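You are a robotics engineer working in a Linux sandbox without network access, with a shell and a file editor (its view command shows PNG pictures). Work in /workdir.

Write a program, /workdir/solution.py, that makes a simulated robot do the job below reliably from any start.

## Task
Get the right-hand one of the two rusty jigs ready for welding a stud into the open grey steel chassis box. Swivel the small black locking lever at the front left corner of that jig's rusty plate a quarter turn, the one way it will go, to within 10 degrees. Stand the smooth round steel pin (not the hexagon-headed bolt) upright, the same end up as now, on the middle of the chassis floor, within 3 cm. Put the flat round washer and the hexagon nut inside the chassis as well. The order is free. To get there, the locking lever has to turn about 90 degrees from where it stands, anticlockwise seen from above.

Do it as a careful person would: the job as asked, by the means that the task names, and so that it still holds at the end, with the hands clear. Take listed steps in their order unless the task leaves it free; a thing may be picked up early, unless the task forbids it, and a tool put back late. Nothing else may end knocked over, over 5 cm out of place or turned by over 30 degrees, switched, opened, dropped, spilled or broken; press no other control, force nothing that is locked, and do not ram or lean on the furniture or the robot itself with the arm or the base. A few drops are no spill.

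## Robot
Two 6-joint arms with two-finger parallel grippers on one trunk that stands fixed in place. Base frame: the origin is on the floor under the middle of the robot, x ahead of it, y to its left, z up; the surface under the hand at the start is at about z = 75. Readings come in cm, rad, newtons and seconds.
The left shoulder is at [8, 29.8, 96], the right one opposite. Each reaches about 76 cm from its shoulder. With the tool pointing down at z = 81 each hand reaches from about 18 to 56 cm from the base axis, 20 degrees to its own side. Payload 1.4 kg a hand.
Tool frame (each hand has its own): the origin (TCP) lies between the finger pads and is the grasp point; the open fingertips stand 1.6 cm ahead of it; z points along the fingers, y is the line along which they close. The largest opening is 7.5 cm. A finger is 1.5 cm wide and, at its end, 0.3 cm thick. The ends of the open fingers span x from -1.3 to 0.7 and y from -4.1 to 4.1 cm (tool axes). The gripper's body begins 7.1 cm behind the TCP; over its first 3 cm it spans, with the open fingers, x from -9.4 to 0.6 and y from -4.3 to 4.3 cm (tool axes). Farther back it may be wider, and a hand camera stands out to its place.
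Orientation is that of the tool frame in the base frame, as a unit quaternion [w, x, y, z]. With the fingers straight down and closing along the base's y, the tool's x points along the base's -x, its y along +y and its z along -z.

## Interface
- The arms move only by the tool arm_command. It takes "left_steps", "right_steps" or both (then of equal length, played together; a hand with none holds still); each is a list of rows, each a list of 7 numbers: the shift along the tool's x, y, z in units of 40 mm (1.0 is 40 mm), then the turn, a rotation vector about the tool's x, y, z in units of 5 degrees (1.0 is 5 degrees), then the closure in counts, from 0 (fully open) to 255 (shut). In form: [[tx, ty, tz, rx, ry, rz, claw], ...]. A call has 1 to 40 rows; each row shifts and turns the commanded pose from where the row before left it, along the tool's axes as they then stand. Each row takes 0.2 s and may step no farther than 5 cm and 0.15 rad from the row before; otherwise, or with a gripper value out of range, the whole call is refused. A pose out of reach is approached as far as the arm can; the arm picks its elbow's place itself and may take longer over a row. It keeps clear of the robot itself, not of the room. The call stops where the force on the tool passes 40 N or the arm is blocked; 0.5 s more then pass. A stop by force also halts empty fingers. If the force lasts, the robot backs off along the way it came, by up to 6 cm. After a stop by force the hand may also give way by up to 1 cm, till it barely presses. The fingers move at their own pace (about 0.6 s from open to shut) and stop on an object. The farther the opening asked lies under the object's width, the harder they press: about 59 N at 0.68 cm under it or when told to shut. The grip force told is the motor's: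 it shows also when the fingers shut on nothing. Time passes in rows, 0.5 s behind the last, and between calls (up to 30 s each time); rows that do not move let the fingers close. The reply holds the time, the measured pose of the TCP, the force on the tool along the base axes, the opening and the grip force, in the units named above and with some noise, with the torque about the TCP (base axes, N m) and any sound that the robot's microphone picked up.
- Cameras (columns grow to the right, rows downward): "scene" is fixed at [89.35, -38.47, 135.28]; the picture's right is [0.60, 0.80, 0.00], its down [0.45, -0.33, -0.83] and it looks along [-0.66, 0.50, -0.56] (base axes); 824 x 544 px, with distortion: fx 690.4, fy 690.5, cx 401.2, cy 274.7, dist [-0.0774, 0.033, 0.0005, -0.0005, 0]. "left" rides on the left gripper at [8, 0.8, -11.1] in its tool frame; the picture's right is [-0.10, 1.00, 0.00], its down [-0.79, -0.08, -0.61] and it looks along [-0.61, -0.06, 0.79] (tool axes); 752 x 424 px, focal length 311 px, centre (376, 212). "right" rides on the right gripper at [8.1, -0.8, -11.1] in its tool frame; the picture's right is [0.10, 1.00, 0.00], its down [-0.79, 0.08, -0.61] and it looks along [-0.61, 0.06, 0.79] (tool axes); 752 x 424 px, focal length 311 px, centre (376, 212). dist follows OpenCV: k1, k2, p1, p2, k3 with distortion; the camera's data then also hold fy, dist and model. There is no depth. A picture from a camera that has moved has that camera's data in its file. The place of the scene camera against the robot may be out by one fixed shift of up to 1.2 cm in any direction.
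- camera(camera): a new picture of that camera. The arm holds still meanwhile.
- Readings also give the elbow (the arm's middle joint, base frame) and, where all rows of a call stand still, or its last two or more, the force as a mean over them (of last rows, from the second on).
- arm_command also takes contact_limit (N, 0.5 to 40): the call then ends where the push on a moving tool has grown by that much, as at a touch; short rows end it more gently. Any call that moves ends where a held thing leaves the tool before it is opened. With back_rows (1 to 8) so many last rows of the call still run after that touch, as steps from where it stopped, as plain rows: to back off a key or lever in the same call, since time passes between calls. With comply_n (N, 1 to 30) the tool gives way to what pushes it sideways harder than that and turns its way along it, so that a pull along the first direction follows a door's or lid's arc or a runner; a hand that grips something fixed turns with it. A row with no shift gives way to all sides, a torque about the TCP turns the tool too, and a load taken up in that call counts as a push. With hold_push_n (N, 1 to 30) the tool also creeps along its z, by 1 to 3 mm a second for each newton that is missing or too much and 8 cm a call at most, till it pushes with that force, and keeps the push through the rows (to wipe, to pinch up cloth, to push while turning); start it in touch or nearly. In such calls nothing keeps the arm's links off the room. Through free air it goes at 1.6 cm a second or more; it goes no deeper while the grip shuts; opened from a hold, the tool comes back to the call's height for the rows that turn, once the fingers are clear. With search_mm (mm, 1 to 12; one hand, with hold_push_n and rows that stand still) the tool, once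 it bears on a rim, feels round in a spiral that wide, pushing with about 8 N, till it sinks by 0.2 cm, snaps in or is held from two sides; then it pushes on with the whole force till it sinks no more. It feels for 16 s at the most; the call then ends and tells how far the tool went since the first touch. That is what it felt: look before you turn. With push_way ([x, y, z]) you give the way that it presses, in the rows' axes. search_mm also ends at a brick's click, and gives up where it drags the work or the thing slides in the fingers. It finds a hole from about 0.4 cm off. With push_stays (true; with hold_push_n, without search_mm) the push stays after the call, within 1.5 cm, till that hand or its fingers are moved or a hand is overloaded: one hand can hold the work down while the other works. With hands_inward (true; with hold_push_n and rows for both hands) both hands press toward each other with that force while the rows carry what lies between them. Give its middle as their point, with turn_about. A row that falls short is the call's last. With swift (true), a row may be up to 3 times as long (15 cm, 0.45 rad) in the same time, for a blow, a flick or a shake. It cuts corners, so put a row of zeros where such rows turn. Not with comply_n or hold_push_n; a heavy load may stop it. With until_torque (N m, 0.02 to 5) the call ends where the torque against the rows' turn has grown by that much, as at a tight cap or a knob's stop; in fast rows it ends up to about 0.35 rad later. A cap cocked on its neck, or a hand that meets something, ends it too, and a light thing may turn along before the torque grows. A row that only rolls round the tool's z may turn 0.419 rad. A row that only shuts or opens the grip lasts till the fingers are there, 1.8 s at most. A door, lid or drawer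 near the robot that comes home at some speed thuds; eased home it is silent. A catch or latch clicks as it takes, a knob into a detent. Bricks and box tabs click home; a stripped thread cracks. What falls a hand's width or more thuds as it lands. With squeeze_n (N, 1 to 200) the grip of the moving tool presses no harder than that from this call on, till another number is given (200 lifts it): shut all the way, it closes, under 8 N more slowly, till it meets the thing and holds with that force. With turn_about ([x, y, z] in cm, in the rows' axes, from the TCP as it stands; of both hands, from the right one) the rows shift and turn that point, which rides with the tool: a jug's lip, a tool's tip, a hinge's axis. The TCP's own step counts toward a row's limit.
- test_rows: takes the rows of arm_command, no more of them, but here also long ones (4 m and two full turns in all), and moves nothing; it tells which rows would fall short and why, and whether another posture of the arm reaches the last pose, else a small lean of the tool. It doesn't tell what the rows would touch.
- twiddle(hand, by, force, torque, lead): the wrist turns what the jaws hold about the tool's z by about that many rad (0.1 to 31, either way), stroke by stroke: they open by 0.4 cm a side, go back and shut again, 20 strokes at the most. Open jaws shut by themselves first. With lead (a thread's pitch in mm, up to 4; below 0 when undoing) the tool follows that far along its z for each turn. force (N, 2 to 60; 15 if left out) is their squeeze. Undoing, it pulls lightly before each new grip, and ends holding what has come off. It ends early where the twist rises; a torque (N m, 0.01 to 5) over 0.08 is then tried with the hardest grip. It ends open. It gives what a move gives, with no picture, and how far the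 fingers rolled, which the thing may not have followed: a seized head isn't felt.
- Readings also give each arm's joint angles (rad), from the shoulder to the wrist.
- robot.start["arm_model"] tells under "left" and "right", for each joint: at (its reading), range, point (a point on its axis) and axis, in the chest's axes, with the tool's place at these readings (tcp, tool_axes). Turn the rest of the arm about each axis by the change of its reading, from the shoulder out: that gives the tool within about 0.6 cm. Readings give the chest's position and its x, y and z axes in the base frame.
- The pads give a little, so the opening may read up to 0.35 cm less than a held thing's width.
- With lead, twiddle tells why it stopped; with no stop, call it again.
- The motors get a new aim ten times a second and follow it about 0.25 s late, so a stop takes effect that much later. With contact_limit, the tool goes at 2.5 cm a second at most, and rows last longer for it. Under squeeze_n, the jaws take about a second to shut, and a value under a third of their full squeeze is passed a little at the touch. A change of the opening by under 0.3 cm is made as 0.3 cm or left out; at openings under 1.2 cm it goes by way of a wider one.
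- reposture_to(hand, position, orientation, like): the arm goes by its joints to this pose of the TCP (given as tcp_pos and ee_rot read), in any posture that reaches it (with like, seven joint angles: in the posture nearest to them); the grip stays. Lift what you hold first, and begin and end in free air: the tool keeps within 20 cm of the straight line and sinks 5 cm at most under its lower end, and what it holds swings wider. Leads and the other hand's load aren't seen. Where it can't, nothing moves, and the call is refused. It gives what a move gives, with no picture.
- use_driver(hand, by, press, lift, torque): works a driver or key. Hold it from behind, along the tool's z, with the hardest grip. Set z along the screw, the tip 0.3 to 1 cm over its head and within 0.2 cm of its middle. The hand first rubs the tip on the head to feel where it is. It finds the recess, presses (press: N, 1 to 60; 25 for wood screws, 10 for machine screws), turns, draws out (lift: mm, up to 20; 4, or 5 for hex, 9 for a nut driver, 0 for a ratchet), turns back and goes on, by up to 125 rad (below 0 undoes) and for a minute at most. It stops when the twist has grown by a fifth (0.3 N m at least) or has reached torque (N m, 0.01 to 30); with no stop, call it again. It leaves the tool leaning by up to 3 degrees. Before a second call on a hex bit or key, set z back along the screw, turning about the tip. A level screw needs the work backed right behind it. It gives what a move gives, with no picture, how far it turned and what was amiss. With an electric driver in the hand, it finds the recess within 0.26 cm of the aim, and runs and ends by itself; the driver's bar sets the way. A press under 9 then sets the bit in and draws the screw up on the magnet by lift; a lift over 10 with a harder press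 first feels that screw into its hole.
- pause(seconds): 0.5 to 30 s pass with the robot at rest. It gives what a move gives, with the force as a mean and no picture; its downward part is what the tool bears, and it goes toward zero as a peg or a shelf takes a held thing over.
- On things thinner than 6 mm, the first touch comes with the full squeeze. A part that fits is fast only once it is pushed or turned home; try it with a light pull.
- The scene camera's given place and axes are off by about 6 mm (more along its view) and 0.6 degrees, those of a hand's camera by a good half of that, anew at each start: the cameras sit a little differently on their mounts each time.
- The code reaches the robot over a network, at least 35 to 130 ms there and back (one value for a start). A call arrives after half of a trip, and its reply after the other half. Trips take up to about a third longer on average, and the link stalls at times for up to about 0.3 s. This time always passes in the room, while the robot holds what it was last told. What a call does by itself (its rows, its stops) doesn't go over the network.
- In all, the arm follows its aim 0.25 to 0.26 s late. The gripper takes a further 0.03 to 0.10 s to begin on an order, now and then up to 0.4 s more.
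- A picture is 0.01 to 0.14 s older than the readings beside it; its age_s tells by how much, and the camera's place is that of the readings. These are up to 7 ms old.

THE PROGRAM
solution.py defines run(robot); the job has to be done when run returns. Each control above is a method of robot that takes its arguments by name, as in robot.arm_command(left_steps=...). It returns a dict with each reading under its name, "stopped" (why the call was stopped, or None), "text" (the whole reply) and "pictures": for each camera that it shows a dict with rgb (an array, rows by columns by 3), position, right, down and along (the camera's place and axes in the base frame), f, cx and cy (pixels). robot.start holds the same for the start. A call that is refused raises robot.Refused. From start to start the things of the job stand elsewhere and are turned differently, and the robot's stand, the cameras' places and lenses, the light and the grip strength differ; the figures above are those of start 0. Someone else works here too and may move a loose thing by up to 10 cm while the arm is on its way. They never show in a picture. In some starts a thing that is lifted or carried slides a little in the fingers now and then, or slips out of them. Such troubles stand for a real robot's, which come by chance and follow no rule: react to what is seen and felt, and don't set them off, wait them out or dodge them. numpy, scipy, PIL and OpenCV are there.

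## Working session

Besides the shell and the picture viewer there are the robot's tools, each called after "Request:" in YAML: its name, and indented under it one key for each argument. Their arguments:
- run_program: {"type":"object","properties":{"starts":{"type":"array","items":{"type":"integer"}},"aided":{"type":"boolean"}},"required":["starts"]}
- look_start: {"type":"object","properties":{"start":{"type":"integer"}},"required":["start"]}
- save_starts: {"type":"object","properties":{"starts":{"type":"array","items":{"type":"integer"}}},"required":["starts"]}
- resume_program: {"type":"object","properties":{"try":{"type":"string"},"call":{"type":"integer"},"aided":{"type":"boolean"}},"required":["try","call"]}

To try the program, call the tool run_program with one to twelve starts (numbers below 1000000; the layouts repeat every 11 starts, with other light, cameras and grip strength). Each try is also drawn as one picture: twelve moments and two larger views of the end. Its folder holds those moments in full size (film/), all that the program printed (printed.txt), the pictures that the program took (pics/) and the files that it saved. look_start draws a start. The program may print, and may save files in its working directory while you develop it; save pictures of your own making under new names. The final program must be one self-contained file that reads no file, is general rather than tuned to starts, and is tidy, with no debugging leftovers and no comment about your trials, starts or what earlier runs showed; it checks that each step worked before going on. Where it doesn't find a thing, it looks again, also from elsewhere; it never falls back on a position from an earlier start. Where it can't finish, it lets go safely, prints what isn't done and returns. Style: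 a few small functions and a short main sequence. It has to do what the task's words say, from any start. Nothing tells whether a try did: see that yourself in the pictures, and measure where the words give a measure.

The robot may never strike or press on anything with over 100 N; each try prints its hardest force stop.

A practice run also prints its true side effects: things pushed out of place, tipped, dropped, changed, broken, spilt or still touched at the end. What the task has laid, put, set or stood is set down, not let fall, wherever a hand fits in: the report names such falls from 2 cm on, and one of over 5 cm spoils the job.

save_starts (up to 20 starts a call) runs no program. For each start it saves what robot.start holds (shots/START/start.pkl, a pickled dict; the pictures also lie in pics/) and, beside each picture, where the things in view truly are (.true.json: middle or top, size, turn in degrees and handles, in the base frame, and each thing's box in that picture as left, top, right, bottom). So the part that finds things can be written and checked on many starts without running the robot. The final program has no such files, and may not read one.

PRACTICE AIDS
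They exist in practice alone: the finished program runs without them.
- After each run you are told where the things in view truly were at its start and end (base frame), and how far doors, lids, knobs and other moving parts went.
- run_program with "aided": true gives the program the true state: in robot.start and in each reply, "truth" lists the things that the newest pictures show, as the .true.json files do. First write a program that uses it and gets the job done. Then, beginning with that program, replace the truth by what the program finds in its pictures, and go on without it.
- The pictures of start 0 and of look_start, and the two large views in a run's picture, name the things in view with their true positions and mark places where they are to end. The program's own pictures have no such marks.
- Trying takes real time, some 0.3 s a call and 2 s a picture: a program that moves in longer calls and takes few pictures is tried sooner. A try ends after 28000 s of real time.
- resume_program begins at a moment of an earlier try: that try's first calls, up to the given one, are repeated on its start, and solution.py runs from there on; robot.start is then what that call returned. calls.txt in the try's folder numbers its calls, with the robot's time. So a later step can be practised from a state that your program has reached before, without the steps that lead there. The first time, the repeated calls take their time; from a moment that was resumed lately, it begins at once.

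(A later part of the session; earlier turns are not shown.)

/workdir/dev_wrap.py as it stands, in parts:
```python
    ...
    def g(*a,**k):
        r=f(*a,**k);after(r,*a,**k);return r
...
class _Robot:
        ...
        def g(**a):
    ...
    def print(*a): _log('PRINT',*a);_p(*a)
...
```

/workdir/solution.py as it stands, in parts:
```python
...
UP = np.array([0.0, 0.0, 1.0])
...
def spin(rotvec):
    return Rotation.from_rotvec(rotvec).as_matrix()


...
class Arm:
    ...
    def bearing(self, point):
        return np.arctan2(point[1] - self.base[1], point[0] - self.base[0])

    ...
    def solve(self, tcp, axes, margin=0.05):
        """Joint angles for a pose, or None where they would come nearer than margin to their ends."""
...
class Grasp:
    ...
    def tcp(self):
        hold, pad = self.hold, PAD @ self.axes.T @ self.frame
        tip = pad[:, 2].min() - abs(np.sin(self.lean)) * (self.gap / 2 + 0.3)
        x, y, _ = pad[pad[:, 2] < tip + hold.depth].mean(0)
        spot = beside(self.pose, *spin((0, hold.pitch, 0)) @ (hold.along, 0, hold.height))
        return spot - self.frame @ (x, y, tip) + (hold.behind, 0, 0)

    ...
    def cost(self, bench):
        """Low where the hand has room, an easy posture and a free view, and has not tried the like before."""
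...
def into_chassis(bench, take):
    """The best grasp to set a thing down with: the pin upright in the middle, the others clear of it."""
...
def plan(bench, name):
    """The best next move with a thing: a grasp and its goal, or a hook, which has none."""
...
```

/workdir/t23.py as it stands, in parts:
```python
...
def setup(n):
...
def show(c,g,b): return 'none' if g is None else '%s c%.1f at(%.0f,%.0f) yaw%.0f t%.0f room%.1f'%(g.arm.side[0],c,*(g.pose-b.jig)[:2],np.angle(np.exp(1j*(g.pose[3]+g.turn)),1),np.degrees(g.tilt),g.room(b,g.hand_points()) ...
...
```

```bash
cd /workdir && cat runs/037_start222/printed.txt | head -20; cut -c1-200 runs/037_start222/calls.txt | tail -60; ls runs/037_start222/pics | tail -30
```

```text
Traceback (most recent call last):
  File "solution.py", line 912, in run
    if turn_lever(bench) if step == "lever" else bring(bench, step):
                                                 ~~~~~^^^^^^^^^^^^^
  File "solution.py", line 873, in bring
    carry(bench, grasp, goal)
    ~~~~~^^^^^^^^^^^^^^^^^^^^
  File "solution.py", line 843, in carry
    overlook(arm, give.pose, arm.pose()[0][2], min(give.tilt, 0.35))
                  ^^^^^^^^^
AttributeError: 'NoneType' object has no attribute 'pose'
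1 0.1 s camera
2 0.3 s camera
3 1.6 s arm_command
4 3.0 s arm_command
5 6.3 s arm_command
6 7.5 s arm_command
7 9.8 s arm_command
8 13.2 s arm_command
9 17.2 s arm_command
10 17.2 s camera
11 20.2 s arm_command
12 20.2 s camera
13 22.4 s arm_command
14 26.4 s arm_command
15 26.4 s camera
16 29.6 s arm_command
17 29.6 s camera
18 31.8 s arm_command
19 31.9 s camera
20 40.9 s arm_command
21 40.9 s camera
22 43.2 s arm_command
23 43.3 s camera
24 48.3 s arm_command
25 52.7 s arm_command
26 52.8 s camera
27 55.2 s arm_command
28 55.2 s camera
29 61.2 s arm_command
30 76.4 s arm_command
31 76.4 s camera
32 78.3 s arm_command
33 82.5 s arm_command
34 82.5 s camera
35 84.6 s arm_command
36 84.7 s camera
37 86.7 s arm_command
38 87.8 s arm_command
39 88.8 s arm_command
40 89.8 s arm_command
41 91.9 s arm_command
42 93.1 s arm_command
43 96.9 s arm_command
44 97.9 s arm_command
45 101.2 s arm_command
46 102.4 s arm_command
47 103.5 s arm_command
48 104.5 s arm_command
49 105.5 s arm_command
50 106.6 s arm_command
51 107.6 s arm_command
52 108.6 s arm_command
53 109.9 s arm_command
54 111.3 s arm_command
55 114.9 s arm_command
000_scene.json
000_scene.png
001_left.json
001_left.png
002_right.json
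002_right.png
012_left.json
012_left.png
015_left.json
015_left.png
019_right.json
019_right.png
021_right.json
021_right.png
024_scene.json
024_scene.png
027_left.json
027_left.png
029_left.json
029_left.png
033_right.json
033_right.png
036_right.json
036_right.png
041_right.json
041_right.png
045_right.json
045_right.png
047_right.json
047_right.png
```

View /workdir/runs/037_start222/film.png

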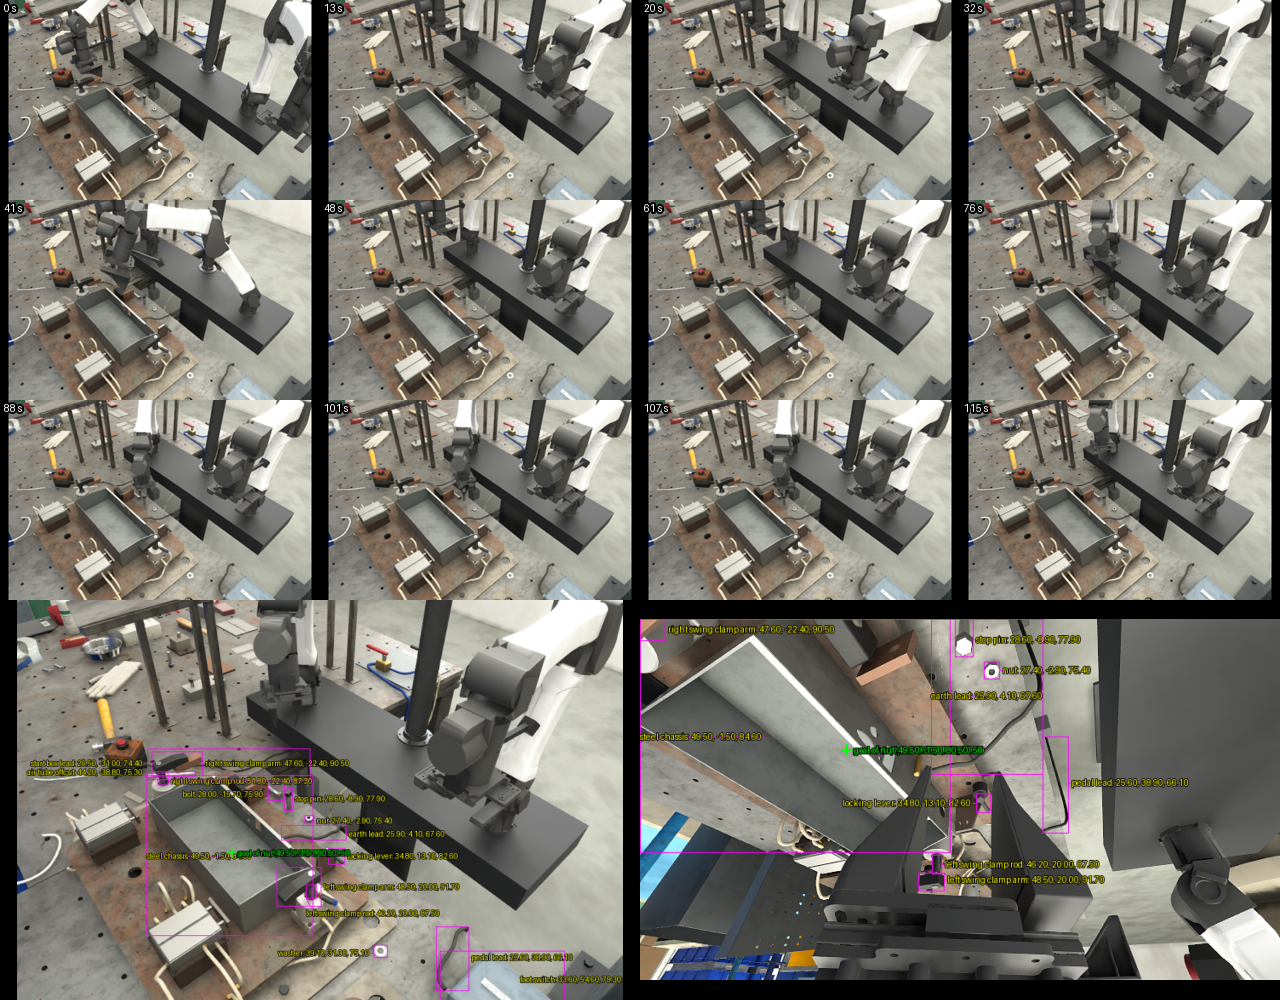

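```bash
cd /workdir && cat src/d_arm.py src/e_bench.py
```

```text
# ---- Moving

class Arm:
    """One arm. Poses in and out are true ones: the motors' readings, corrected by what was seen."""

    def __init__(self, robot, side):
        self.robot, self.side, self.reply = robot, side, robot.start
        self.model = {key: np.array(value, float) for key, value in robot.start["arm_model"][side].items()}
        self.model["range"][3, 0] = 0.52  # with the elbow nearly straight, the arm sways and misreads forces
        self.chest = np.array(robot.start["chest position"])
        self.base = self.chest + self.model["point"][0]
        self.aim, self.gap = self.read("joint angles"), WIDE_OPEN
        self.shift, self.twist = np.zeros(3), np.eye(3)
        self.tried = []  # the grasps begun
        view, (tcp, axes) = View(robot.camera(camera=side)["pictures"][side]), self.pose()
        view.place, view.axes = axes.T @ (view.place - tcp), axes.T @ view.axes
        fingers, _ = find([view], [FINGERS], grid([0] * 4, (0.9, 0.9, 1.35, 0), 0.15), (0.1, 0.1, 0.1, 0))
        self.eye, self.eye_axes = view.place - fingers[:3], view.axes

    def read(self, name):
        return np.array(self.reply[f"{self.side}_{name}"], float)

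    def pose(self):
        axes = Rotation.from_quat(np.roll(self.read("ee_rot"), -1)).as_matrix()
        return self.read("tcp_pos") + self.shift, axes @ self.twist

    def bearing(self, point):
        return np.arctan2(point[1] - self.base[1], point[0] - self.base[0])

    def forward(self, joints):
        """The tool's place and axes as they would read at these joint angles, and their Jacobian."""
        turn, origin, pivots, hinges = np.eye(3), self.chest, [], []
        for point, axis, angle in zip(self.model["point"], self.model["axis"], joints - self.model["at"]):
            pivots.append(turn @ point + origin)
            hinges.append(turn @ axis)
            turn = turn @ spin(axis * angle)
            origin = pivots[-1] - turn @ point
        tcp = turn @ self.model["tcp"] + origin
        return tcp, turn @ self.model["tool_axes"].T, np.c_[np.cross(hinges, tcp - pivots) / 20, hinges].T

    def solve(self, tcp, axes, margin=0.05):
        """Joint angles for a pose, or None where they would come nearer than margin to their ends."""
        joints = np.array([0, 0.5, 0, 1.5, 0.8, 1.57, 0])
        for _ in range(40):
            place, turn, jacobian = self.forward(joints)
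            off = np.r_[(tcp - self.shift - place) / 20,
                        Rotation.from_matrix(axes @ (turn @ self.twist).T).as_rotvec()]
            if np.linalg.norm(off) < 1e-4:
                low, high = self.model["range"].T
                return joints if np.minimum(joints - low, high - joints)[high > low].min() > margin else None
            step = jacobian.T @ np.linalg.solve(jacobian @ jacobian.T + 1e-3 * np.eye(6), off)
            joints = joints + step / max(1, abs(step).max() / 0.4)
        return None

    def reach(self, tcp, axes):
        """Joint angles for a pose, with the tool leaning outward no more than it must."""
        hinge = spin(UP * self.bearing(tcp)) @ (0, -1, 0)
        for lean in np.arange(0, 1.0, 0.05):
            joints = self.solve(np.array(tcp, float), spin(hinge * lean) @ axes)
            if joints is not None:
                return joints
        raise Trouble(f"the {self.side} arm cannot reach {np.round(tcp)}")

    def play(self, path, pace=3.0, **options):
        """Run through a list of joint angles at pace cm a row; tells why it stopped, if it did."""
        rows, claw = [], 255 * (1 - self.gap / WIDE_OPEN)
        for goal in path:
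            tcp, axes, _ = self.forward(self.aim)
            way = max(np.linalg.norm(self.forward(goal)[0] - tcp), 36 * np.linalg.norm(goal - self.aim))
            for joints in np.linspace(self.aim, goal, int(way / pace) + 2)[1:]:
                to, turned, _ = self.forward(joints)
                turn = Rotation.from_matrix(axes.T @ turned).as_rotvec(degrees=True)
                rows.append(np.r_[axes.T @ (to - tcp) / 4, turn / 5, claw].tolist())
                tcp, axes = to, turned
            self.aim = goal
        rows.append([0.0] * 6 + [claw])
        for i in range(0, len(rows), 40):
            self.reply = self.robot.arm_command(**{f"{self.side}_steps": rows[i:i + 40]}, **options)
            if self.reply["stopped"] or "out of reach" in self.reply["text"]:
                self.aim = self.read("joint angles")
                return self.reply["stopped"] or "out of reach"
        return None

    def move(self, points, axes, pace=3.0):
        stopped = self.play([self.reach(point, axes) for point in points], pace)
        if stopped:
            raise Trouble(f"the {self.side} arm was stopped: {stopped}")

    def rise(self, top=TRAVEL):
        (x, y, z), axes = self.pose()
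        self.move([(x, y, height) for height in (*np.arange(z + 3, top - 2, 4), top)], axes)

    def park(self):
        self.gap = WIDE_OPEN
        self.move([(20, self.base[1], TRAVEL)], facing(0, 0))

    def withdraw(self):
        self.grip(max(self.gap, self.read("opening") + 0.6) if self.gap < 3 else self.gap)
        self.rise()
        self.park()

    def steer(self, tcp, axes):
        """One step toward a pose, with the command led ahead by as much as each joint lags."""
        joints = self.read("joint angles")
        off, lag = self.reach(tcp, axes) - joints, self.aim - joints
        lag = np.where((abs(off) > 0.002) & (lag * np.sign(off) < 0.003), 0.003 * np.sign(off), lag)
        stopped = self.play([joints + off + lag], 1.0)
        if stopped:
            raise Trouble(f"the {self.side} arm was stopped: {stopped}")

    def nudge(self, ways):
        """Shift the command, so that the hand goes on pressing on what it touches."""
        here, axes = self.pose()
        self.play([self.aim + self.reach(here + way, axes) - self.reach(here, axes) for way in ways], 0.5)

    def settle(self, tcp, axes, within):
        for _ in range(12):
            self.steer(tcp, axes)
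            if np.linalg.norm(self.pose()[0] - tcp) < within:
                return
        if np.linalg.norm(self.pose()[0] - tcp) > 3 * within:
            raise Trouble(f"the {self.side} hand did not get to {np.round(tcp)}")

    def sink(self, tcp, axes, beyond=-0.1, slant=0):
        """Go down in ever smaller steps, this far beyond a pose; tells whether the hand is borne."""
        pushes, stalled = [self.read("ft_force")[2]], False
        for _ in range(40):
            here = self.pose()[0]
            height = here[2] - tcp[2]
            if height < -beyond:
                return False
            if stalled:
                self.nudge([-0.2 * UP])
            else:
                self.steer(tcp + (UP + slant) * (height - max(0.4 * height, 0.2)), axes)
            stalled = here[2] - self.pose()[0][2] < 0.07
            if not stalled:
                pushes.append(self.read("ft_force")[2])
            elif self.read("ft_force")[2] > np.median(pushes) + 3:
                return True
        raise Trouble(f"the {self.side} hand does not come down")

    def grip(self, gap, **options):
        self.gap = gap
        self.play([self.aim] * 2, **options)

    def look(self, marks=None):
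        """A new, levelled view from the hand, which also corrects the hand's pose."""
        view = View(self.robot.camera(camera=self.side)["pictures"][self.side])
        tcp, axes = self.pose()
        view.axes = axes @ self.eye_axes
        view.level(0.1, True)
        self.twist = Rotation.from_matrix(self.twist @ axes.T @ view.axes @ self.eye_axes.T).as_matrix()
        view.place = tcp + self.pose()[1] @ self.eye
        if marks:
            self.shift += view.align(marks, 1.5)
        return view


# ---- The bench

# Blocks to keep clear of, as (x from, x to, y from, y to, top).
PLATES = [(-1, 40, -39, 11.7, 0), (14.6, 40, 22, 60, 0),
          (-2.6, 40, 2.7, 17.2, -4.1), (-0.3, 40, -45, -32.5, -4.1), (7.7, 40, 20.3, 35, -4.1)]
FITTINGS = [(-1.3, 1.3, -1.3, 1.3, 3.2), (0.2, 4.9, 1.5, 2, 6.9), (6, 7, -8, -7, 4.5),    # post, stops
            (-2.3, 3.3, -24.3, -23.4, 5), (1.4, 4, -31, -24.8, 3),
            (8.1, 15, 4.4, 11, 7), (9.8, 18, 6.2, 9.2, 13), (5, 20, -38, -31, 11.7),      # clamps
            (-11, -7, -9, -7.1, -2.4), (-7, -4, -7.8, -6.2, -0.8),                        # leads
            (-4, -1, -6.9, -5.8, 1.3), (-1, 6, -8.6, -6, 2.3), (-11, -3, -41, -39, -4.3),
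            (-11, 0, 25.5, 28.5, -4.3), (-7.5, 5.5, 31.7, 55, 3.6)]                       # pedal
WALLS = [(-7.8, -7, -16.8, 16.8, 6.7), (7.5, 7.8, -16.8, 16.8, 9),
         (-7.8, 7.8, 16.5, 16.8, 9), (-7.8, 7.8, -16.8, -16.5, 9)]
TRUNK = [(-15, 16.2, -43, 43, 87.4)]
BULK = {"pin": (-0.9, 0.9, -0.9, 0.9, 5.8), "fallen pin": (-2.9, 2.9, -0.8, 0.8, 1.6),
        "nut": (-0.9, 0.9, -0.9, 0.9, 0.9), "washer": (-1.2, 1.2, -1.2, 1.2, 0.3),
        "bolt": (-2.9, 2.9, -0.8, 0.8, 1.7), "leaning pin": (-0.6, 4, -0.9, 0.9, 6)}
LEAST_MATCH = {"washer": 0.55, "nut": 0.45, "pin": 0.46}


def within(pose, points):
    """Points of the base frame in a thing's own axes."""
    return (points - pose[:3]) @ spin(UP * pose[3])


def overlook(arm, spot, height, tilt):
    """Bring the hand to where its camera has a spot in view."""
    yaw = arm.bearing(spot)
    arm.move([beside(np.r_[spot[:2], height, yaw], -9, 0)], facing(yaw, tilt))


class Bench:
    """Where the jig, its lever, the chassis and the loose things are, as last seen."""

    def __init__(self, robot):
        self.robot, self.arms = robot, [Arm(robot, "left"), Arm(robot, "right")]
        self.jig = self.lever = self.chassis = self.marks = self.pitch = None
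        self.things, self.last_seen = {}, {}

    def survey(self, sidestep):
        """Take the hands clear, look from all round and find everything anew."""
        for arm in sorted(self.arms, key=lambda arm: -abs(arm.bearing(arm.pose()[0]))):
            arm.withdraw()
        front = [*self.look_from_front(sidestep)]
        above = [View(self.robot.camera(camera="scene")["pictures"]["scene"])]
        above[0].level(0.04, on_hand=False)
        self.find_jig(front)
        self.marks = moved(JIG, np.eye(3), self.jig[:3])
        for view in front + above:
            view.align(self.marks, 3)
        self.find_chassis(front + above, beside(self.jig, 15, -13))
        self.marks += moved(CHASSIS, spin(UP * self.chassis[3]), self.chassis[:3])
        above += self.look_into_chassis(sidestep)
        self.find_lever(front + above)
        if not self.find_standing(front + above, 0):
            front += self.look_closer(sidestep)
            self.find_standing(front + above, 0.08)
        self.find_lying(front + above, above)
        if not any("pin" in name for name in self.things):
            self.find_leaning(front + above)

    def look_from_front(self, sidestep):
        for arm in self.arms:
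            arm.shift = np.zeros(3)
            for y in (0.3 * arm.base[1], 0.8 * arm.base[1]):
                arm.move([(21, y + sidestep, TRAVEL)], facing(0, 0))
                yield arm.look()
            arm.park()

    def look_into_chassis(self, sidestep):
        for arm in self.arms:
            for y in (-6, 6):
                overlook(arm, beside(self.chassis, 0, y + sidestep / 2), TRAVEL, 0)
                yield arm.look(self.marks)
            arm.park()

    def look_closer(self, sidestep):
        """Views from low down, all along the plate's front edge."""
        for arm, places in zip(self.arms, ((22, 12, 2), (-30, -20, -10))):
            for y in places:
                arm.move([beside(self.jig, -4, y + sidestep, z) for z in (14, 9)], facing(0, 0))
                yield arm.look(self.marks)
            arm.withdraw()

    def find_jig(self, views):
        everywhere = grid((35, 8, PLATE, 0), (15, 22, 1, 0), 0.5)
        sightings = [find([view], [JIG], everywhere, (0.3, 0.3, 0.3, 0)) for view in views]
        sightings = [pose for pose, match in sightings if match > 0.4]
        if not sightings:
            raise Trouble("the jig is not to be seen")
        self.jig = np.r_[np.median(sightings, 0)[:2], PLATE, 0]

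    def find_chassis(self, views, near):
        tries = [grid((*near, yaw), (11, 11, 0, 0), 0.5) for yaw in np.arange(-0.6, 0.61, 0.05)]
        pose, match = find(views, [CHASSIS], np.concatenate(tries), (0.3, 0.3, 0, 0.02))
        if match < 0.35:
            raise Trouble("the chassis is not to be seen")
        self.chassis = pose

    def find_lever(self, views):
        tries = grid(self.jig + (0, 0, 0, 0.75 * np.pi), (0, 0, 0, 1), 0.02)
        self.lever, _ = find(views, [HANDLE], tries, (0, 0, 0, 0.02))

    def find_standing(self, views, leeway):
        """Tells whether washer, nut and upright pin are found; near its last place, a thing gets leeway."""
        tries, step = grid(self.jig + (8, -3, 0, 0), (19, 42, 0, 0), 0.3), (0.15, 0.15, 0.03, 0.3)
        tries[:, 2] = self.ground(tries[:, :3])
        tries = np.r_[tries, grid(self.jig + (0, -15, TABLE - PLATE, 0), (1.2, 18, 0, 0), 0.3)]
        tries[:, 3] = np.random.default_rng(0).uniform(0, np.pi / 3, len(tries))
        self.things = {}
        for name, least in LEAST_MATCH.items():
            pose, match = find(views, SHAPES[name], tries, step)
            if match > least:
                self.last_seen[name] = pose
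            elif name in self.last_seen and name != "pin":
                pose, match = find(views, SHAPES[name], tries[apart(tries, self.last_seen[name]) < 11], step)
                match += leeway
            if match > least:
                self.things[name] = pose
                tries = tries[apart(tries, pose) > 1.6]
        return len(self.things) == len(LEAST_MATCH)

    def find_lying(self, views, chassis_views):
        """Find the bolt, and the pin if it has fallen over; where the bolt first lay, the pin is doubted."""
        tries = np.concatenate([view.sticks(ground + 0.6) for view in views for ground in (TABLE, PLATE)])
        tries = tries[abs(tries[:, 2] - self.ground(tries[:, :3])) < 2]
        tries = np.repeat(tries[(abs(tries[:, :2] - self.jig[:2] - (7, -3)) < (18, 35)).all(1)], 40, 0)
        tries[:, 2] = self.ground(tries[:, :3])
        tries[:, :2] += np.random.default_rng(0).normal(0, 0.5, (len(tries), 2))
        step = (0.2, 0.2, 0, 0.05)
        if "pin" not in self.things:
            elsewhere = apart(tries, self.last_seen.get("bolt", np.zeros(2))) > 2.5
            for seen, where, least in ((views, tries, 0.8), (views, tries[elsewhere], 0.68),
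                                       (chassis_views, tries[self.inside(tries[:, :3])], 0.5)):
                pose, match = find(seen, fallen_pin, where, step)
                if match > least:
                    self.things["fallen pin"], tries = pose, tries[apart(tries, pose) > 2.5]
                    break
        pose, match = find(views, bolt, tries, step)
        if match > 0.71:
            self.things["bolt"] = pose
            self.last_seen.setdefault("bolt", pose)

    def find_leaning(self, views):
        """Find the pin if it leans on the plate's front edge."""
        least = 0.43
        for pitch in np.radians(range(16, 41, 4)):
            tries = grid(self.jig + (-1.8, -12, TABLE - PLATE, 0), (0.3, 24, 0, 0.9), 0.3)
            tries[:, 0] -= 5.3 * np.sin(pitch) * np.cos(tries[:, 3])
            pose, match = find(views, leaning_pin(pitch), tries, (0.15, 0.15, 0.03, 0.15))
            if match > least:
                self.things["leaning pin"], self.pitch, least = pose, pitch, match

    def ground(self, points):
        """The height of the surface under each point."""
        x, y, _ = within(self.jig, points).T
        over = [(x > x0) & (x < x1) & (y > y0) & (y < y1) for x0, x1, y0, y1, _ in PLATES]
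        return np.select([self.inside(points), *over], [FLOOR, *(PLATE + block[4] for block in PLATES)], TABLE)

    def inside(self, points):
        return (abs(within(self.chassis, points)[..., :2]) < (7.6, 16.6)).all(-1)

    def room(self, points, but, foot, underneath):
        """How far the points stay from all that rises above the height foot, but for one thing.

        The space under the rusty plate counts as free only with underneath.
        """
        groups = [(self.jig, PLATES + FITTINGS), (self.chassis, WALLS), (np.zeros(4), TRUNK),
                  (self.lever, [(0, 3.7, -0.4, 0.4, 3.1)])]
        groups += [(pose, [BULK[name]]) for name, pose in self.things.items() if name != but]
        gaps = []
        for pose, blocks in groups:
            (x, y, z), (x0, x1, y0, y1, top) = within(pose, points).T[..., None], np.transpose(blocks)
            below = [np.minimum(top, 0) - 1.4 - z] * underneath
            each = np.max([x0 - x, x - x1, y0 - y, y - y1, z - top, *below], 0).min(0)
            gaps.extend(each[pose[2] + top > foot + 0.15])
        return min(gaps)

    def done(self):
        """The parts of the job that the pictures show as done."""
        done = {name for name, pose in self.things.items() if self.inside(pose[:3])}
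        if "pin" in done and apart(self.things["pin"], self.chassis) > 2.3:
            done.remove("pin")
        if abs(self.lever[3] - np.pi) < np.radians(7):
            done.add("lever")
        return done
```

```bash
cd /workdir && cat src/a_head.py src/b_shapes.py src/c_see.py; cat mk.sh dev_wrap.py t23.py; cat ed.py
```

```text
"""Get the right-hand welding jig ready: pin, nut and washer into the chassis, locking lever turned.

Things are found by matching their outlines to the edges in several pictures. Each picture is
first levelled by the bench's straight edges and placed by the jig, which also tells how far the
hand truly is from where its motors read. Lengths are in cm; a pose is (x, y, z of the foot, yaw).
"""
from collections import namedtuple
from functools import cache
from itertools import product, starmap
from operator import itemgetter

import cv2
import numpy as np
from scipy.spatial.transform import Rotation

TABLE, PLATE, FLOOR = 75.0, 80.0, 80.25  # heights of the bench, the rusty plate, the chassis floor
CLEAR, TRAVEL = 94.0, 100.0              # heights at which a carried thing and an empty hand travel
WIDE_OPEN = 7.5
UP = np.array([0.0, 0.0, 1.0])
first = itemgetter(0)


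class Trouble(Exception):
    """A step did not go as it should."""


def spin(rotvec):
    return Rotation.from_rotvec(rotvec).as_matrix()


def facing(yaw, tilt, lean=0.0):
    """Tool axes with the fingers down, swung forward by tilt toward yaw and sideways by lean."""
    return Rotation.from_euler("ZXY", [yaw, lean, np.pi - tilt]).as_matrix()


def beside(pose, x, y, z=0.0):
    """A point given in a thing's own axes."""
    return pose[:3] + spin(UP * pose[3]) @ (x, y, z)


def apart(a, b):
    """The level distance between places."""
    return np.linalg.norm(a[..., :2] - b[..., :2], axis=-1)


# ---- Shapes. An outline has rows of: point, direction, side it shows to, radius of a round flank.

def line(a, b, count, side=(0, 0, 0), radius=0.0):
    a, b = np.array(a, float), np.array(b, float)
    way = (b - a) / np.linalg.norm(b - a)
    return [[*(a + (b - a) * (i + 0.5) / count), *way, *side, radius] for i in range(count)]


def chain(corners, count):
    return [row for a, b in zip(corners, corners[1:]) for row in line(a, b, count)]


def rod(a, b, radius, count):
    return line(a, b, count, radius=radius) + line(a, b, count, radius=-radius)


def ring(radius, z, sides, count=1, near_half=False, at=(0, 0)):
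    """A level regular polygon with this inner radius; many sides make a circle."""
    turns = np.linspace(0, 2 * np.pi, sides + 1)
    corners = np.c_[np.cos(turns), np.sin(turns), 0 * turns] * radius / np.cos(np.pi / sides)
    return [row for a, b in zip(corners, corners[1:])
            for row in line(a + (*at, z), b + (*at, z), count, (a + b) * near_half)]


def moved(outline, axes, origin):
    rows = np.array(outline)
    return np.c_[rows[:, :3] @ axes.T + origin, rows[:, 3:6] @ axes.T, rows[:, 6:9] @ axes.T,
                 rows[:, 9]].tolist()


def streak(view, poses):
    """How far a lying shank's highlight stands out at its weakest places, and how uneven it is."""
    middle, left, right = (view.shade(line((-2.85, 0, 0.6), (1.8, 0, 0.8), 32, radius=radius), poses)
                           for radius in (0, 0.6, -0.6))
    quarters = (middle - np.maximum(left, right)).reshape(-1, 4, 8).mean(2)
    ends = middle.mean(1)[:, None] - view.shade(line((-6.8, 0, 0.5), (7.2, 0, 1), 2), poses)
    return np.sort(np.c_[quarters, ends])[:, :2].mean(1), abs(np.diff(middle)).mean(1)


def bolt(view, poses):
    return 1 + np.log(np.maximum(streak(view, poses)[0], 0.005)) / 4


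def fallen_pin(view, poses):
    """An even streak, without the bolt's threads, that ends at a dark cap."""
    bright, uneven = streak(view, poses)
    cap, bare = (view.shade(rod((x, 0, 0.8), (x + 1, 0, 0.8), 0.65, 3), poses).mean(1) for x in (1.85, -4.2))
    signs = 3 * bright - 7.5 * uneven, 1.2 - cap / (bare + 0.02), 0.3 + view.match(PIN_ENDS, poses)
    return 1 + np.log(np.maximum(signs, 0.02)).sum(0) / 4


def leaning_pin(pitch):
    cap = ring(0.74, 5.8, 16) + ring(0.84, 4.75, 16, 1, True) + rod((0, 0, 4.8), (0, 0, 5.7), 0.86, 2)
    shank = rod((0, 0, 0.1), (0, 0, 4), 0.58, 8) + ring(0.5, 0, 12, 1, True)
    return [moved(outline, spin((0, pitch, 0)), UP * np.sin(pitch) / 2) for outline in (cap, shank)]


PIN_ENDS = [line((-2.9, -0.3, 0.75), (-2.9, 0.3, 0.75), 3) + line((1.85, -0.4, 1.15), (1.85, 0.4, 1.15), 4),
            rod((1.9, 0, 0.8), (2.9, 0, 0.8), 0.9, 3) + line((2.9, -0.7, 1), (2.9, 0.7, 1), 4)
            + line((1.85, -1.5, 0.8), (1.85, 1.5, 0.8), 2)]
# A shape is a list of outlines, all of which have to show, or a function that rates poses.
SHAPES = {
    "pin": [ring(0.71, 5.8, 6, 3) + ring(0.8, 4.75, 6, 3, True),
            rod((0, 0, 0.1), (0, 0, 3.2), 0.58, 7) + ring(0.5, 0, 12, 1, True)],
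    "nut": [ring(0.845, 0.76, 6, 3) + ring(0.845, 0.05, 6, 2, True), ring(0.39, 0.84, 12)],
    "washer": [ring(1.19, 0.25, 20), ring(0.62, 0.25, 14)],
    "fallen pin": fallen_pin,
}
POST = ring(1.15, 0, 16, 1, True) + rod((0, 0, 0), (0, 0, 1.8), 1.28, 3) + ring(0.58, 3.15, 10)
HANDLE = rod((0.8, 0, 2.67), (3.4, 0, 2.67), 0.38, 8) + line((3.67, -0.3, 2.67), (3.67, 0.3, 2.67), 3)
# The jig is measured from the foot of the lever's post.
JIG = (POST + line((-1, -34, 0), (-1, 8, 0), 20) + line((2, 11.7, 0), (8, 11.7, 0), 5)
       + line((-2.62, 4, -4.13), (-2.62, 15, -4.13), 7) + line((-1, 17.17, -4.13), (20, 17.17, -4.13), 9)
       + ring(1.56, -4.13, 10, at=(1.37, 13.48))
       + chain([(0.73, 1.48, 3), (2.15, 1.48, 6.87), (4.9, 1.48, 6.87)], 4)
       + chain([(0.73, 2.02, 3), (2.15, 2.02, 6.87), (4.9, 2.02, 6.87)], 4)
       + chain([(-2.27, -24.28, 0), (-2.27, -24.28, 5.03), (3.3, -24.28, 5.03)], 4)
       + chain([(-2.27, -23.43, 0), (-2.27, -23.43, 5.03), (3.3, -23.43, 5.03)], 4))
CHASSIS = (line((-7.75, -16, 6.7), (-7.75, 16, 6.7), 14) + line((-7, -16, 6.7), (-7, 8, 6.7), 10)
           + line((7.65, -16, 8.7), (7.65, 16, 8.7), 16)
           + chain([(-7.75, 16.7, 6.6), (-0.7, 16.7, 8.95), (7.65, 16.7, 9.0)], 7)
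           + chain([(-7.75, -16.7, 6.7), (0.5, -16.7, 7.8), (7.65, -16.7, 7.8)], 7)
           + [row for s in (1, -1) for row in
              line((7.55 * s, -16, 0.25), (7.55 * s, 16, 0.25), 10, (-s, 0, 0))
              + line((-7, 16.55 * s, 0.25), (7, 16.55 * s, 0.25), 8, (0, -s, 0))])
# The open fingers, in tool axes.
FINGERS = [row for s in (1, -1) for row in
           chain([(0.6, 4.01 * s, 1.5), (0.6, 4.55 * s, -1.4), (0.6, 5.86 * s, -4.45)], 7)
           + line((-0.85, 3.75 * s, 1.2), (-3.87, 3.75 * s, -3.3), 12) + line((0.6, 4 * s, 1), (0.6, 4 * s, -5), 4)
           + line((0.6, 3.85 * s, 1.6), (0.6, 4.05 * s, 1.6), 2) + line((0.6, 4.3 * s, -6.3), (0.6, 5.8 * s, -6.3), 3)]


# ---- Seeing

def grid(middle, reach, step):
    """All points within reach of the middle, axis by axis."""
    axes = [m + step * np.arange(-round(r / step), round(r / step) + 1) for m, r in zip(middle, reach)]
    return np.stack(np.meshgrid(*axes), -1).reshape(-1, len(axes))


def climb(rate, tries, step):
    """The best-rated point near the tries, and its rating: a random search that narrows down."""
    random, step = np.random.default_rng(0), np.array(step, float)
    for keep in (150, 80, 40, 20, 10, 5, 3, 2, 1):
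        ratings = np.concatenate([rate(tries[i:i + 2000]) for i in range(0, len(tries), 2000)])
        best = tries[np.argsort(-ratings)[:keep]]
        near = best[random.integers(len(best), size=300 + 12 * keep)]
        tries = np.r_[best, near + random.normal(size=near.shape) * step]
        step *= 0.65
    return best[0], float(ratings.max())


class View:
    """A picture's edges, with the camera's place and axes."""

    def __init__(self, picture):
        self.lens = np.array([[picture["f"], 0, picture["cx"] - 0.5],
                              [0, picture.get("fy", picture["f"]), picture["cy"] - 0.5], [0, 0, 1]])
        self.place = np.array(picture["position"], float)
        self.axes = Rotation.from_matrix(np.c_[picture["right"], picture["down"], picture["along"]]).as_matrix()
        self.rgb = cv2.undistort(picture["rgb"], self.lens, np.array(picture.get("dist", [0] * 5), float))
        self.grey = np.float32(self.rgb).min(2) / 255
        smooth = cv2.GaussianBlur(np.float32(self.rgb), (0, 0), 0.8)
        slope = (cv2.Scharr(smooth, -1, 1, 0) + 1j * cv2.Scharr(smooth, -1, 0, 1)) / 32
        edge = (slope ** 2).mean(2)  # squared, so light-to-dark and dark-to-light count alike
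        edge /= 1.6 * np.sqrt((abs(edge) + 1e-6) * (cv2.GaussianBlur(abs(edge), (0, 0), 2.5) + 1.4))
        self.edges = np.float32(np.dstack([edge.real, edge.imag]))

    def level(self, reach, on_hand):
        """Turn the camera's axes till the straight edges in the picture run along the base's axes."""
        found = cv2.createLineSegmentDetector().detect(cv2.cvtColor(self.rgb, cv2.COLOR_RGB2GRAY))[0]
        if found is None:
            raise Trouble("the picture shows nothing")
        ends = found.reshape(-1, 2, 2)
        length = np.linalg.norm(ends[:, 0] - ends[:, 1], axis=1)
        rays = np.dstack([ends, np.ones((len(ends), 2))]) @ np.linalg.inv(self.lens).T
        across, down = abs(rays[..., 0].mean(1)), rays[..., 1].mean(1)
        gripper = on_hand & (down > -0.17) & (across < 0.54 + 1.1 * down)
        self.segments, use = rays[~gripper], (length > 20) & ~gripper
        rays, length = rays[use] @ self.axes.T, length[use]
        rays /= np.linalg.norm(rays, axis=2, keepdims=True)
        normal, middle = np.cross(rays[:, 0], rays[:, 1]), rays.mean(1)

        def rate(turns, slack):
            axes = spin(turns).transpose(0, 2, 1)
            off = (abs(normal @ axes) / np.sqrt(1.001 - (middle @ axes) ** 2)).min(2) * self.lens[0, 0]
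            return (length / (1 + (off / (0.6 + slack * length)) ** 2)).sum(1) - 15000 * (turns ** 2).sum(1)

        turn, _ = climb(lambda t: rate(t, 0.012), grid([0] * 3, [reach] * 3, 0.02), [0.015] * 3)
        turn, _ = climb(lambda t: rate(t, 0.004), turn[None], [0.005] * 3)
        self.axes = spin(turn) @ self.axes

    def sticks(self, height):
        """Poses along the picture's finger-long straight edges, both ways, were they at this height."""
        rays = self.segments @ self.axes.T
        rays = rays[(rays[..., 2] < -0.1).all(1)]
        a, b = (self.place + rays * (height - self.place[2]) / rays[..., 2:]).transpose(1, 0, 2)
        poses = np.c_[(a + b) / 2, np.arctan2(*(b - a).T[1::-1])][abs(np.linalg.norm(b - a, axis=1) - 4) < 2]
        return np.r_[poses, poses + (0, 0, 0, np.pi)]

    def trace(self, outline, poses):
        """An outline at each pose: pixels and edge normals (as complex numbers), and which rows show."""
        rows, poses = np.float32(outline), np.float32(poses - (*self.place, 0))
        point, way, side = ((rows[:, k] + 1j * rows[:, k + 1]) * np.exp(1j * poses[:, 3:]) for k in (0, 3, 6))
        x, y, z = point.real + poses[:, :1], point.imag + poses[:, 1:2], rows[:, 2] + poses[:, 2:3]
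        camera = np.float32(self.lens @ self.axes.T)
        u, v, depth = (a * x + b * y + c * z for a, b, c in camera)
        du, dv, deeper = (a * way.real + b * way.imag + c * rows[:, 5] for a, b, c in camera)
        depth = np.maximum(depth, 1e-3)
        pixel = (u + 1j * v) / depth
        normal = 1j * (du + 1j * dv - pixel * deeper)
        normal /= abs(normal) + 1e-6
        pixel += normal * rows[:, 9] * float(self.lens[0, 0]) / depth
        return pixel, normal, side.real * x + side.imag * y + rows[:, 8] * z <= 0

    def shade(self, outline, poses):
        pixel = self.trace(outline, poses)[0]
        return cv2.remap(self.grey, np.dstack([pixel.real, pixel.imag]), None, cv2.INTER_LINEAR, borderValue=1)

    def match(self, shape, poses):
        """How well a shape lies on the picture's edges at each pose, from 0 to about 1."""
        if callable(shape):
            return shape(self, poses)
        joint = 1.0
        for outline in shape:
            pixel, normal, shows = self.trace(outline, poses)
            edge = cv2.remap(self.edges, np.dstack([pixel.real, pixel.imag]), None, cv2.INTER_LINEAR)
            fit = ((edge[..., 0] - 1j * edge[..., 1]) * normal ** 2).real
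            joint = joint * np.maximum((fit * shows).sum(1) / shows.sum(1), 0.01)
        return joint ** (1 / len(shape))

    def align(self, marks, reach):
        """Shift the camera till an outline in the base frame lies on its edges; gives the shift."""
        off, match = climb(lambda offs: self.match([marks], offs) - 0.03 * ((offs / reach) ** 2).sum(1),
                           grid([0] * 4, (reach, reach, reach, 0), reach / 10), (0.15, 0.15, 0.15, 0))
        shift = -off[:3] * (match > 0.17)
        self.place += shift
        return shift


def find(views, shape, tries, step):
    """The pose at which a shape matches best, judged by the two views that show it best."""
    if not len(tries):
        return None, 0.0
    return climb(lambda poses: np.sort([v.match(shape, poses) for v in views], 0)[-2:].mean(0), tries, step)


cat src/*.py > solution.py; [ "$1" = clean ] || cat dev_wrap.py $1 >> solution.py; python3 -c "import solution"


# ======== development wrapper
import pickle, time, traceback, sys
np.set_printoptions(precision=2, suppress=True, linewidth=220)
_L=[]; _V=[]; _C={'n':0,'truth':None}
def _log(*a): _L.append('%3d '%_C['n']+' '.join(str(round(float(x),2)) if isinstance(x,(float,np.floating)) else str(x) for x in a))
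def _name(shape):
    for k,v in SHAPES.items():
        if v is shape: return k
    if callable(shape): return shape.__name__
    for k in ('JIG','CHASSIS','HANDLE','FINGERS'):
        if globals()[k] is shape[0]: return k
    return 'other'
def _wrap(owner,name,after):
    f=owner[name] if isinstance(owner,dict) else getattr(owner,name)
    def g(*a,**k):
        r=f(*a,**k);after(r,*a,**k);return r
    if isinstance(owner,dict): owner[name]=g
    else: setattr(owner,name,g)
def _af(r,views,shape,tries,step,*a,**k):
    _log('find',_name(shape),r[0],r[1],np.array([v.match(shape,r[0][None])[0] for v in views]) if len(views)>1 else '')
    _V.append((_C['n'],_name(shape),shape if _name(shape)=='other' else None,r,[(getattr(v,'_n',0),v.place.copy(),v.axes.copy()) for v in views]))
_wrap(globals(),'find',_af)
_wrap(View,'__init__',lambda r,s,p:setattr(s,'_n',_C['n']))
_wrap(View,'align',lambda r,s,m,*a:_log('align',r,s.match([m],np.zeros((1,4)))[0]))
_wrap(Arm,'look',lambda r,s,*a,**k:_log('look',s.side,'tcp',s.pose()[0],'shift',s.shift,'twist',Rotation.from_matrix(s.twist).as_rotvec(degrees=True)))
_wrap(Arm,'steer',lambda r,s,tcp,axes,*a,**k:_log('  steer',np.array(tcp),'off',s.pose()[0]-tcp,Rotation.from_matrix(s.pose()[1]@axes.T).as_rotvec(degrees=True).round(1),'F',s.read('ft_force')))
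_wrap(Arm,'sink',lambda r,s,*a,**k:_log('sink',r))
_wrap(Arm,'grip',lambda r,s,g,**k:_log('grip',float(g),'->',s.read('opening'),s.read('finger_force'),s.pose()[0]))
def _show(g,b): return '%s %s a%.1f b%.1f at %s yaw%.0f turn%.0f tilt%.0f lean%.1f room%.1f'%(g.arm.side,g.hold.thing,g.hold.along,g.hold.behind,g.pose-b.jig,np.angle(np.exp(1j*(g.pose[3]+g.turn)),1),np.degrees(g.turn),np.degrees(g.tilt),g.lean,g.room(b,g.hand_points()))
_wrap(globals(),'plan',lambda r,b,*a,**k:_log('PLAN',_show(r[0],b),'cost %.1f'%r[0].cost(b),'->',r[1] and _show(r[1](b,r[0])[1],b)))
_J=[]
_pl=Arm.play
def _play(s,path,*a,**k):
    a0,q0=s.aim,s.read('joint angles');r=_pl(s,path,*a,**k);_J.append((_C['n'],s.side,a0,q0,s.aim,s.read('joint angles'),s.read('ft_force')))
    if sys._getframe(1).f_code.co_name=='sink': _log('  press',s.pose()[0],s.read('ft_force'))
    return r
Arm.play=_play
def truthposes(truth):
    T={t['name']:t for t in truth[::-1] if t.get('centre',[0,0])[1]>-60};o={}
    if 'locking lever' in T: p=T['locking lever']['pivot'];o['jig']=np.array([p[0],p[1],80,0.])
    for n,k in (('steel chassis','chassis'),('stop pin','pin'),('nut','nut'),('washer','washer'),('bolt','bolt')):
        if n in T:
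            t=T[n];c=t['centre'];o[k]=np.array([c[0],c[1],t['foot_top_z'][0],np.radians(t.get('yaw',0)+(90 if k=='chassis' else 0))])
    return o
_run=run
class _Robot:
    def __init__(s,r): s.r=r;s.start=r.start;s.Refused=r.Refused
    def __getattr__(s,k):
        def g(**a):
            _C['n']+=1;r=getattr(s.r,k)(**a)
            if r.get('stopped'): _log('STOPPED',r['stopped'])
            for l in r['text'].split('\n'):
                if 'sound' in l or 'heard' in l or 'reach' in l or 'short' in l: _log('TEXT',l)
            if k=='camera' and r.get('truth'):
                T={t['name']:t for t in r['truth'][::-1]}
                for n in('stop pin','nut','washer','locking lever','steel chassis','bolt'):
                    if n in T:
                        t=T[n];d=str({q:t[q] for q in t if q in('centre','yaw','now','foot_top_z','tilt','up','size')})
                        if _C.get(n)!=d and t.get('centre',[0,0])[1]>-60: _C[n]=d;_log('TRUTH',n,d)
            return r
        return g
def run(robot):
    global print
    import builtins;_p=builtins.print
    def print(*a): _log('PRINT',*a);_p(*a)
    t=time.time()
    try: _run(_Robot(robot))
    except Exception: print(traceback.format_exc())
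    _log('real',time.time()-t)
    open('log.txt','w').write('\n'.join(_L)+'\n');pickle.dump((_V,_J),open('finds.pkl','wb'))
from H import *
import H,t16
rng=np.random.default_rng(1)
import json
class R: pass
def setup(n):
    st=pickle.load(open(f'shots/{n}/start.pkl','rb'));r=R();r.start=st;r.camera=lambda camera:st
    tr=[]
    for f in glob.glob(f'shots/{n}/pics/*.true.json'):
        d=json.load(open(f));tr+=d if isinstance(d,list) else d['things']
    tr=[t for t in tr if t.get('centre',[0,0])[1]>-60]
    T=truthposes(tr)
    b=Bench(r);arms=b.arms;b.jig=T['jig'];b.chassis=T['chassis'];b.lever=b.jig+(0,0,0,np.pi/2);b.things={k:T[k] for k in BULK if k in T}
    if n==9: b.things.setdefault('pin',np.array([20.3,0,75,0]))
    return arms,b,T
def show(c,g,b): return 'none' if g is None else '%s c%.1f at(%.0f,%.0f) yaw%.0f t%.0f room%.1f'%(g.arm.side[0],c,*(g.pose-b.jig)[:2],np.angle(np.exp(1j*(g.pose[3]+g.turn)),1),np.degrees(g.tilt),g.room(b,g.hand_points()))
if __name__=='__main__':
  for n in (0,1,2,3,4,6,7,8,9,10):
    arms,b,T=setup(n)
    for name in ('pin','nut','washer'):
        if name not in b.things: continue
        t0=time.time();t,goal=plan(b,name);c,g=into_chassis(b,t) if goal else (0,None)
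        print(n,name,show(t.cost(b),t,b),'->',show(c,g,b),'%.0fs'%(time.time()-t0))
        if g: b.things[name]=g.pose
def sub(f,a,b):
    f='src/'+[x for x in __import__('os').listdir('src') if x[0]==f][0]
    s=open(f).read();assert s.count(a)==1,(f,a,s.count(a));open(f,'w').write(s.replace(a,b))
def between(f,a,z,b):
    f='src/'+[x for x in __import__('os').listdir('src') if x[0]==f][0]
    s=open(f).read();i=s.index(a);j=s.index(z,i);open(f,'w').write(s[:i]+b+s[j:])
```

```bash
cd /workdir && cp solution.py solution_v1.py && sh mk.sh && cat > t40.py <<'EOF'
from t23 import *
from multiprocessing import Pool
def spare(g):
    out=spin(UP*g.arm.bearing(g.pose))@(1,0,0)
    for d in np.arange(0,8,0.1):
        if any(g.arm.solve(g.tcp()+out*d+UP*z,g.axes,0.1) is None for z in (0,2)): return d
    return 8
def one(n):
    arms,b,T=setup(n);o=[]
    for name in ('pin','nut','washer'):
        if name not in b.things: continue
        t,goal=plan(b,name);c,g=into_chassis(b,t) if goal else (0,None)
        o.append('%d %s %s spare %.1f -> %s spare %.1f'%(n,name,show(t.cost(b),t,b),spare(t),show(c,g,b),spare(g) if g else -1))
        if g: b.things[name]=g.pose
    return '\n'.join(o)
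if __name__=='__main__':
    for s in Pool(5).map(one,(0,1,2,3,4,6,7,8,9,10)): print(s)
EOF
nproc; OMP_NUM_THREADS=1 python3 t40.py
```

```text
2
0 pin l c1.3 at(-6,-3) yaw-57 t20 room1.4 spare 8.0 -> l c1.4 at(15,-14) yaw-35 t20 room3.4 spare 0.9
0 nut l c1.0 at(-8,9) yaw-67 t15 room1.9 spare 8.0 -> l c1.5 at(12,-7) yaw0 t15 room1.8 spare 5.4
0 washer l c1.1 at(-6,23) yaw-90 t0 room2.0 spare 8.0 -> l c2.2 at(12,-3) yaw0 t9 room0.7 spare 4.8
1 pin r c1.7 at(-4,-11) yaw6 t20 room1.1 spare 8.0 -> r c1.4 at(15,-14) yaw30 t20 room3.4 spare 5.1
1 nut r c0.8 at(-9,-20) yaw65 t0 room1.8 spare 8.0 -> r c1.3 at(12,-21) yaw0 t9 room1.5 spare 6.6
1 washer l c1.2 at(-1,20) yaw87 t5 room2.1 spare 8.0 -> l c1.6 at(12,-7) yaw-5 t9 room1.4 spare 0.2
2 pin r c1.4 at(-6,-21) yaw58 t15 room1.1 spare 8.0 -> r c1.3 at(15,-14) yaw35 t15 room3.1 spare 0.4
2 nut r c1.0 at(-7,-15) yaw87 t5 room2.0 spare 8.0 -> r c1.4 at(12,-21) yaw0 t9 room1.5 spare 4.5
2 washer l c2.0 at(4,19) yaw88 t0 room0.7 spare 8.0 -> l c1.5 at(12,-7) yaw-5 t9 room1.4 spare 3.0
3 pin r c2.2 at(-3,-12) yaw-0 t10 room0.7 spare 8.0 -> r c1.2 at(15,-14) yaw30 t10 room2.7 spare 0.7
3 nut l c1.1 at(-7,3) yaw-86 t0 room1.2 spare 8.0 -> l c1.5 at(12,-7) yaw0 t9 room1.5 spare 0.3
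3 washer l c0.7 at(-8,16) yaw-32 t-5 room2.0 spare 8.0 -> l c2.3 at(12,-3) yaw0 t9 room0.7 spare 2.4
4 pin r c2.1 at(-3,-24) yaw12 t10 room0.6 spare 8.0 -> r c1.2 at(15,-14) yaw30 t10 room2.7 spare 0.7
4 nut l c1.1 at(-10,7) yaw-63 t10 room1.3 spare 8.0 -> l c1.5 at(12,-7) yaw-10 t10 room1.6 spare 0.8
4 washer l c1.3 at(-5,12) yaw-10 t5 room0.9 spare 8.0 -> l c2.3 at(12,-3) yaw0 t9 room0.7 spare 2.4
6 pin l c1.2 at(-7,2) yaw-80 t20 room2.2 spare 8.0 -> l c1.4 at(15,-14) yaw-35 t20 room3.4 spare 0.9
6 nut l c1.1 at(-8,8) yaw53 t5 room1.9 spare 8.0 -> l c1.5 at(12,-7) yaw0 t9 room1.5 spare 3.0
6 washer l c0.8 at(-9,16) yaw14 t-10 room1.9 spare 8.0 -> l c2.2 at(12,-3) yaw0 t9 room0.7 spare 4.8
7 pin r c3.2 at(-2,-19) yaw-0 t20 room0.5 spare 8.0 -> r c1.4 at(18,-12) yaw30 t20 room3.8 spare 1.2
7 nut r c2.3 at(-5,-2) yaw142 t-5 room0.9 spare 8.0 -> r c1.4 at(18,-20) yaw20 t9 room1.4 spare 0.6
7 washer l c0.7 at(-8,18) yaw-55 t0 room2.2 spare 8.0 -> l c1.9 at(13,-2) yaw15 t9 room1.0 spare 2.5
8 pin l c1.3 at(-5,7) yaw-38 t20 room1.2 spare 8.0 -> l c1.4 at(15,-14) yaw-35 t20 room3.4 spare 0.8
8 nut l c0.8 at(-9,12) yaw-98 t0 room3.6 spare 8.0 -> l c1.5 at(12,-7) yaw0 t9 room1.5 spare 3.0
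8 washer l c0.8 at(3,21) yaw5 t0 room1.6 spare 8.0 -> l c2.2 at(12,-3) yaw0 t9 room0.7 spare 4.8
9 pin r c0.9 at(-10,-16) yaw34 t-10 room1.6 spare 8.0 -> r c1.4 at(15,-14) yaw85 t-10 room2.4 spare 1.4
9 nut l c3.0 at(-5,10) yaw-88 t5 room0.4 spare 8.0 -> l c1.6 at(12,-7) yaw0 t9 room1.5 spare 1.0
9 washer l c0.6 at(3,23) yaw-10 t0 room2.2 spare 8.0 -> l c2.3 at(12,-3) yaw0 t9 room0.7 spare 3.6
10 pin r c1.4 at(-5,-4) yaw107 t0 room1.2 spare 8.0 -> r c1.0 at(15,-14) yaw30 t0 room1.8 spare 0.7
10 nut l c1.3 at(-7,8) yaw-94 t0 room1.5 spare 8.0 -> l c1.5 at(12,-7) yaw0 t9 room1.5 spare 4.3
10 washer l c0.8 at(-5,22) yaw-67 t0 room2.1 spare 8.0 -> l c2.2 at(12,-3) yaw0 t9 room0.7 spare 6.6
```

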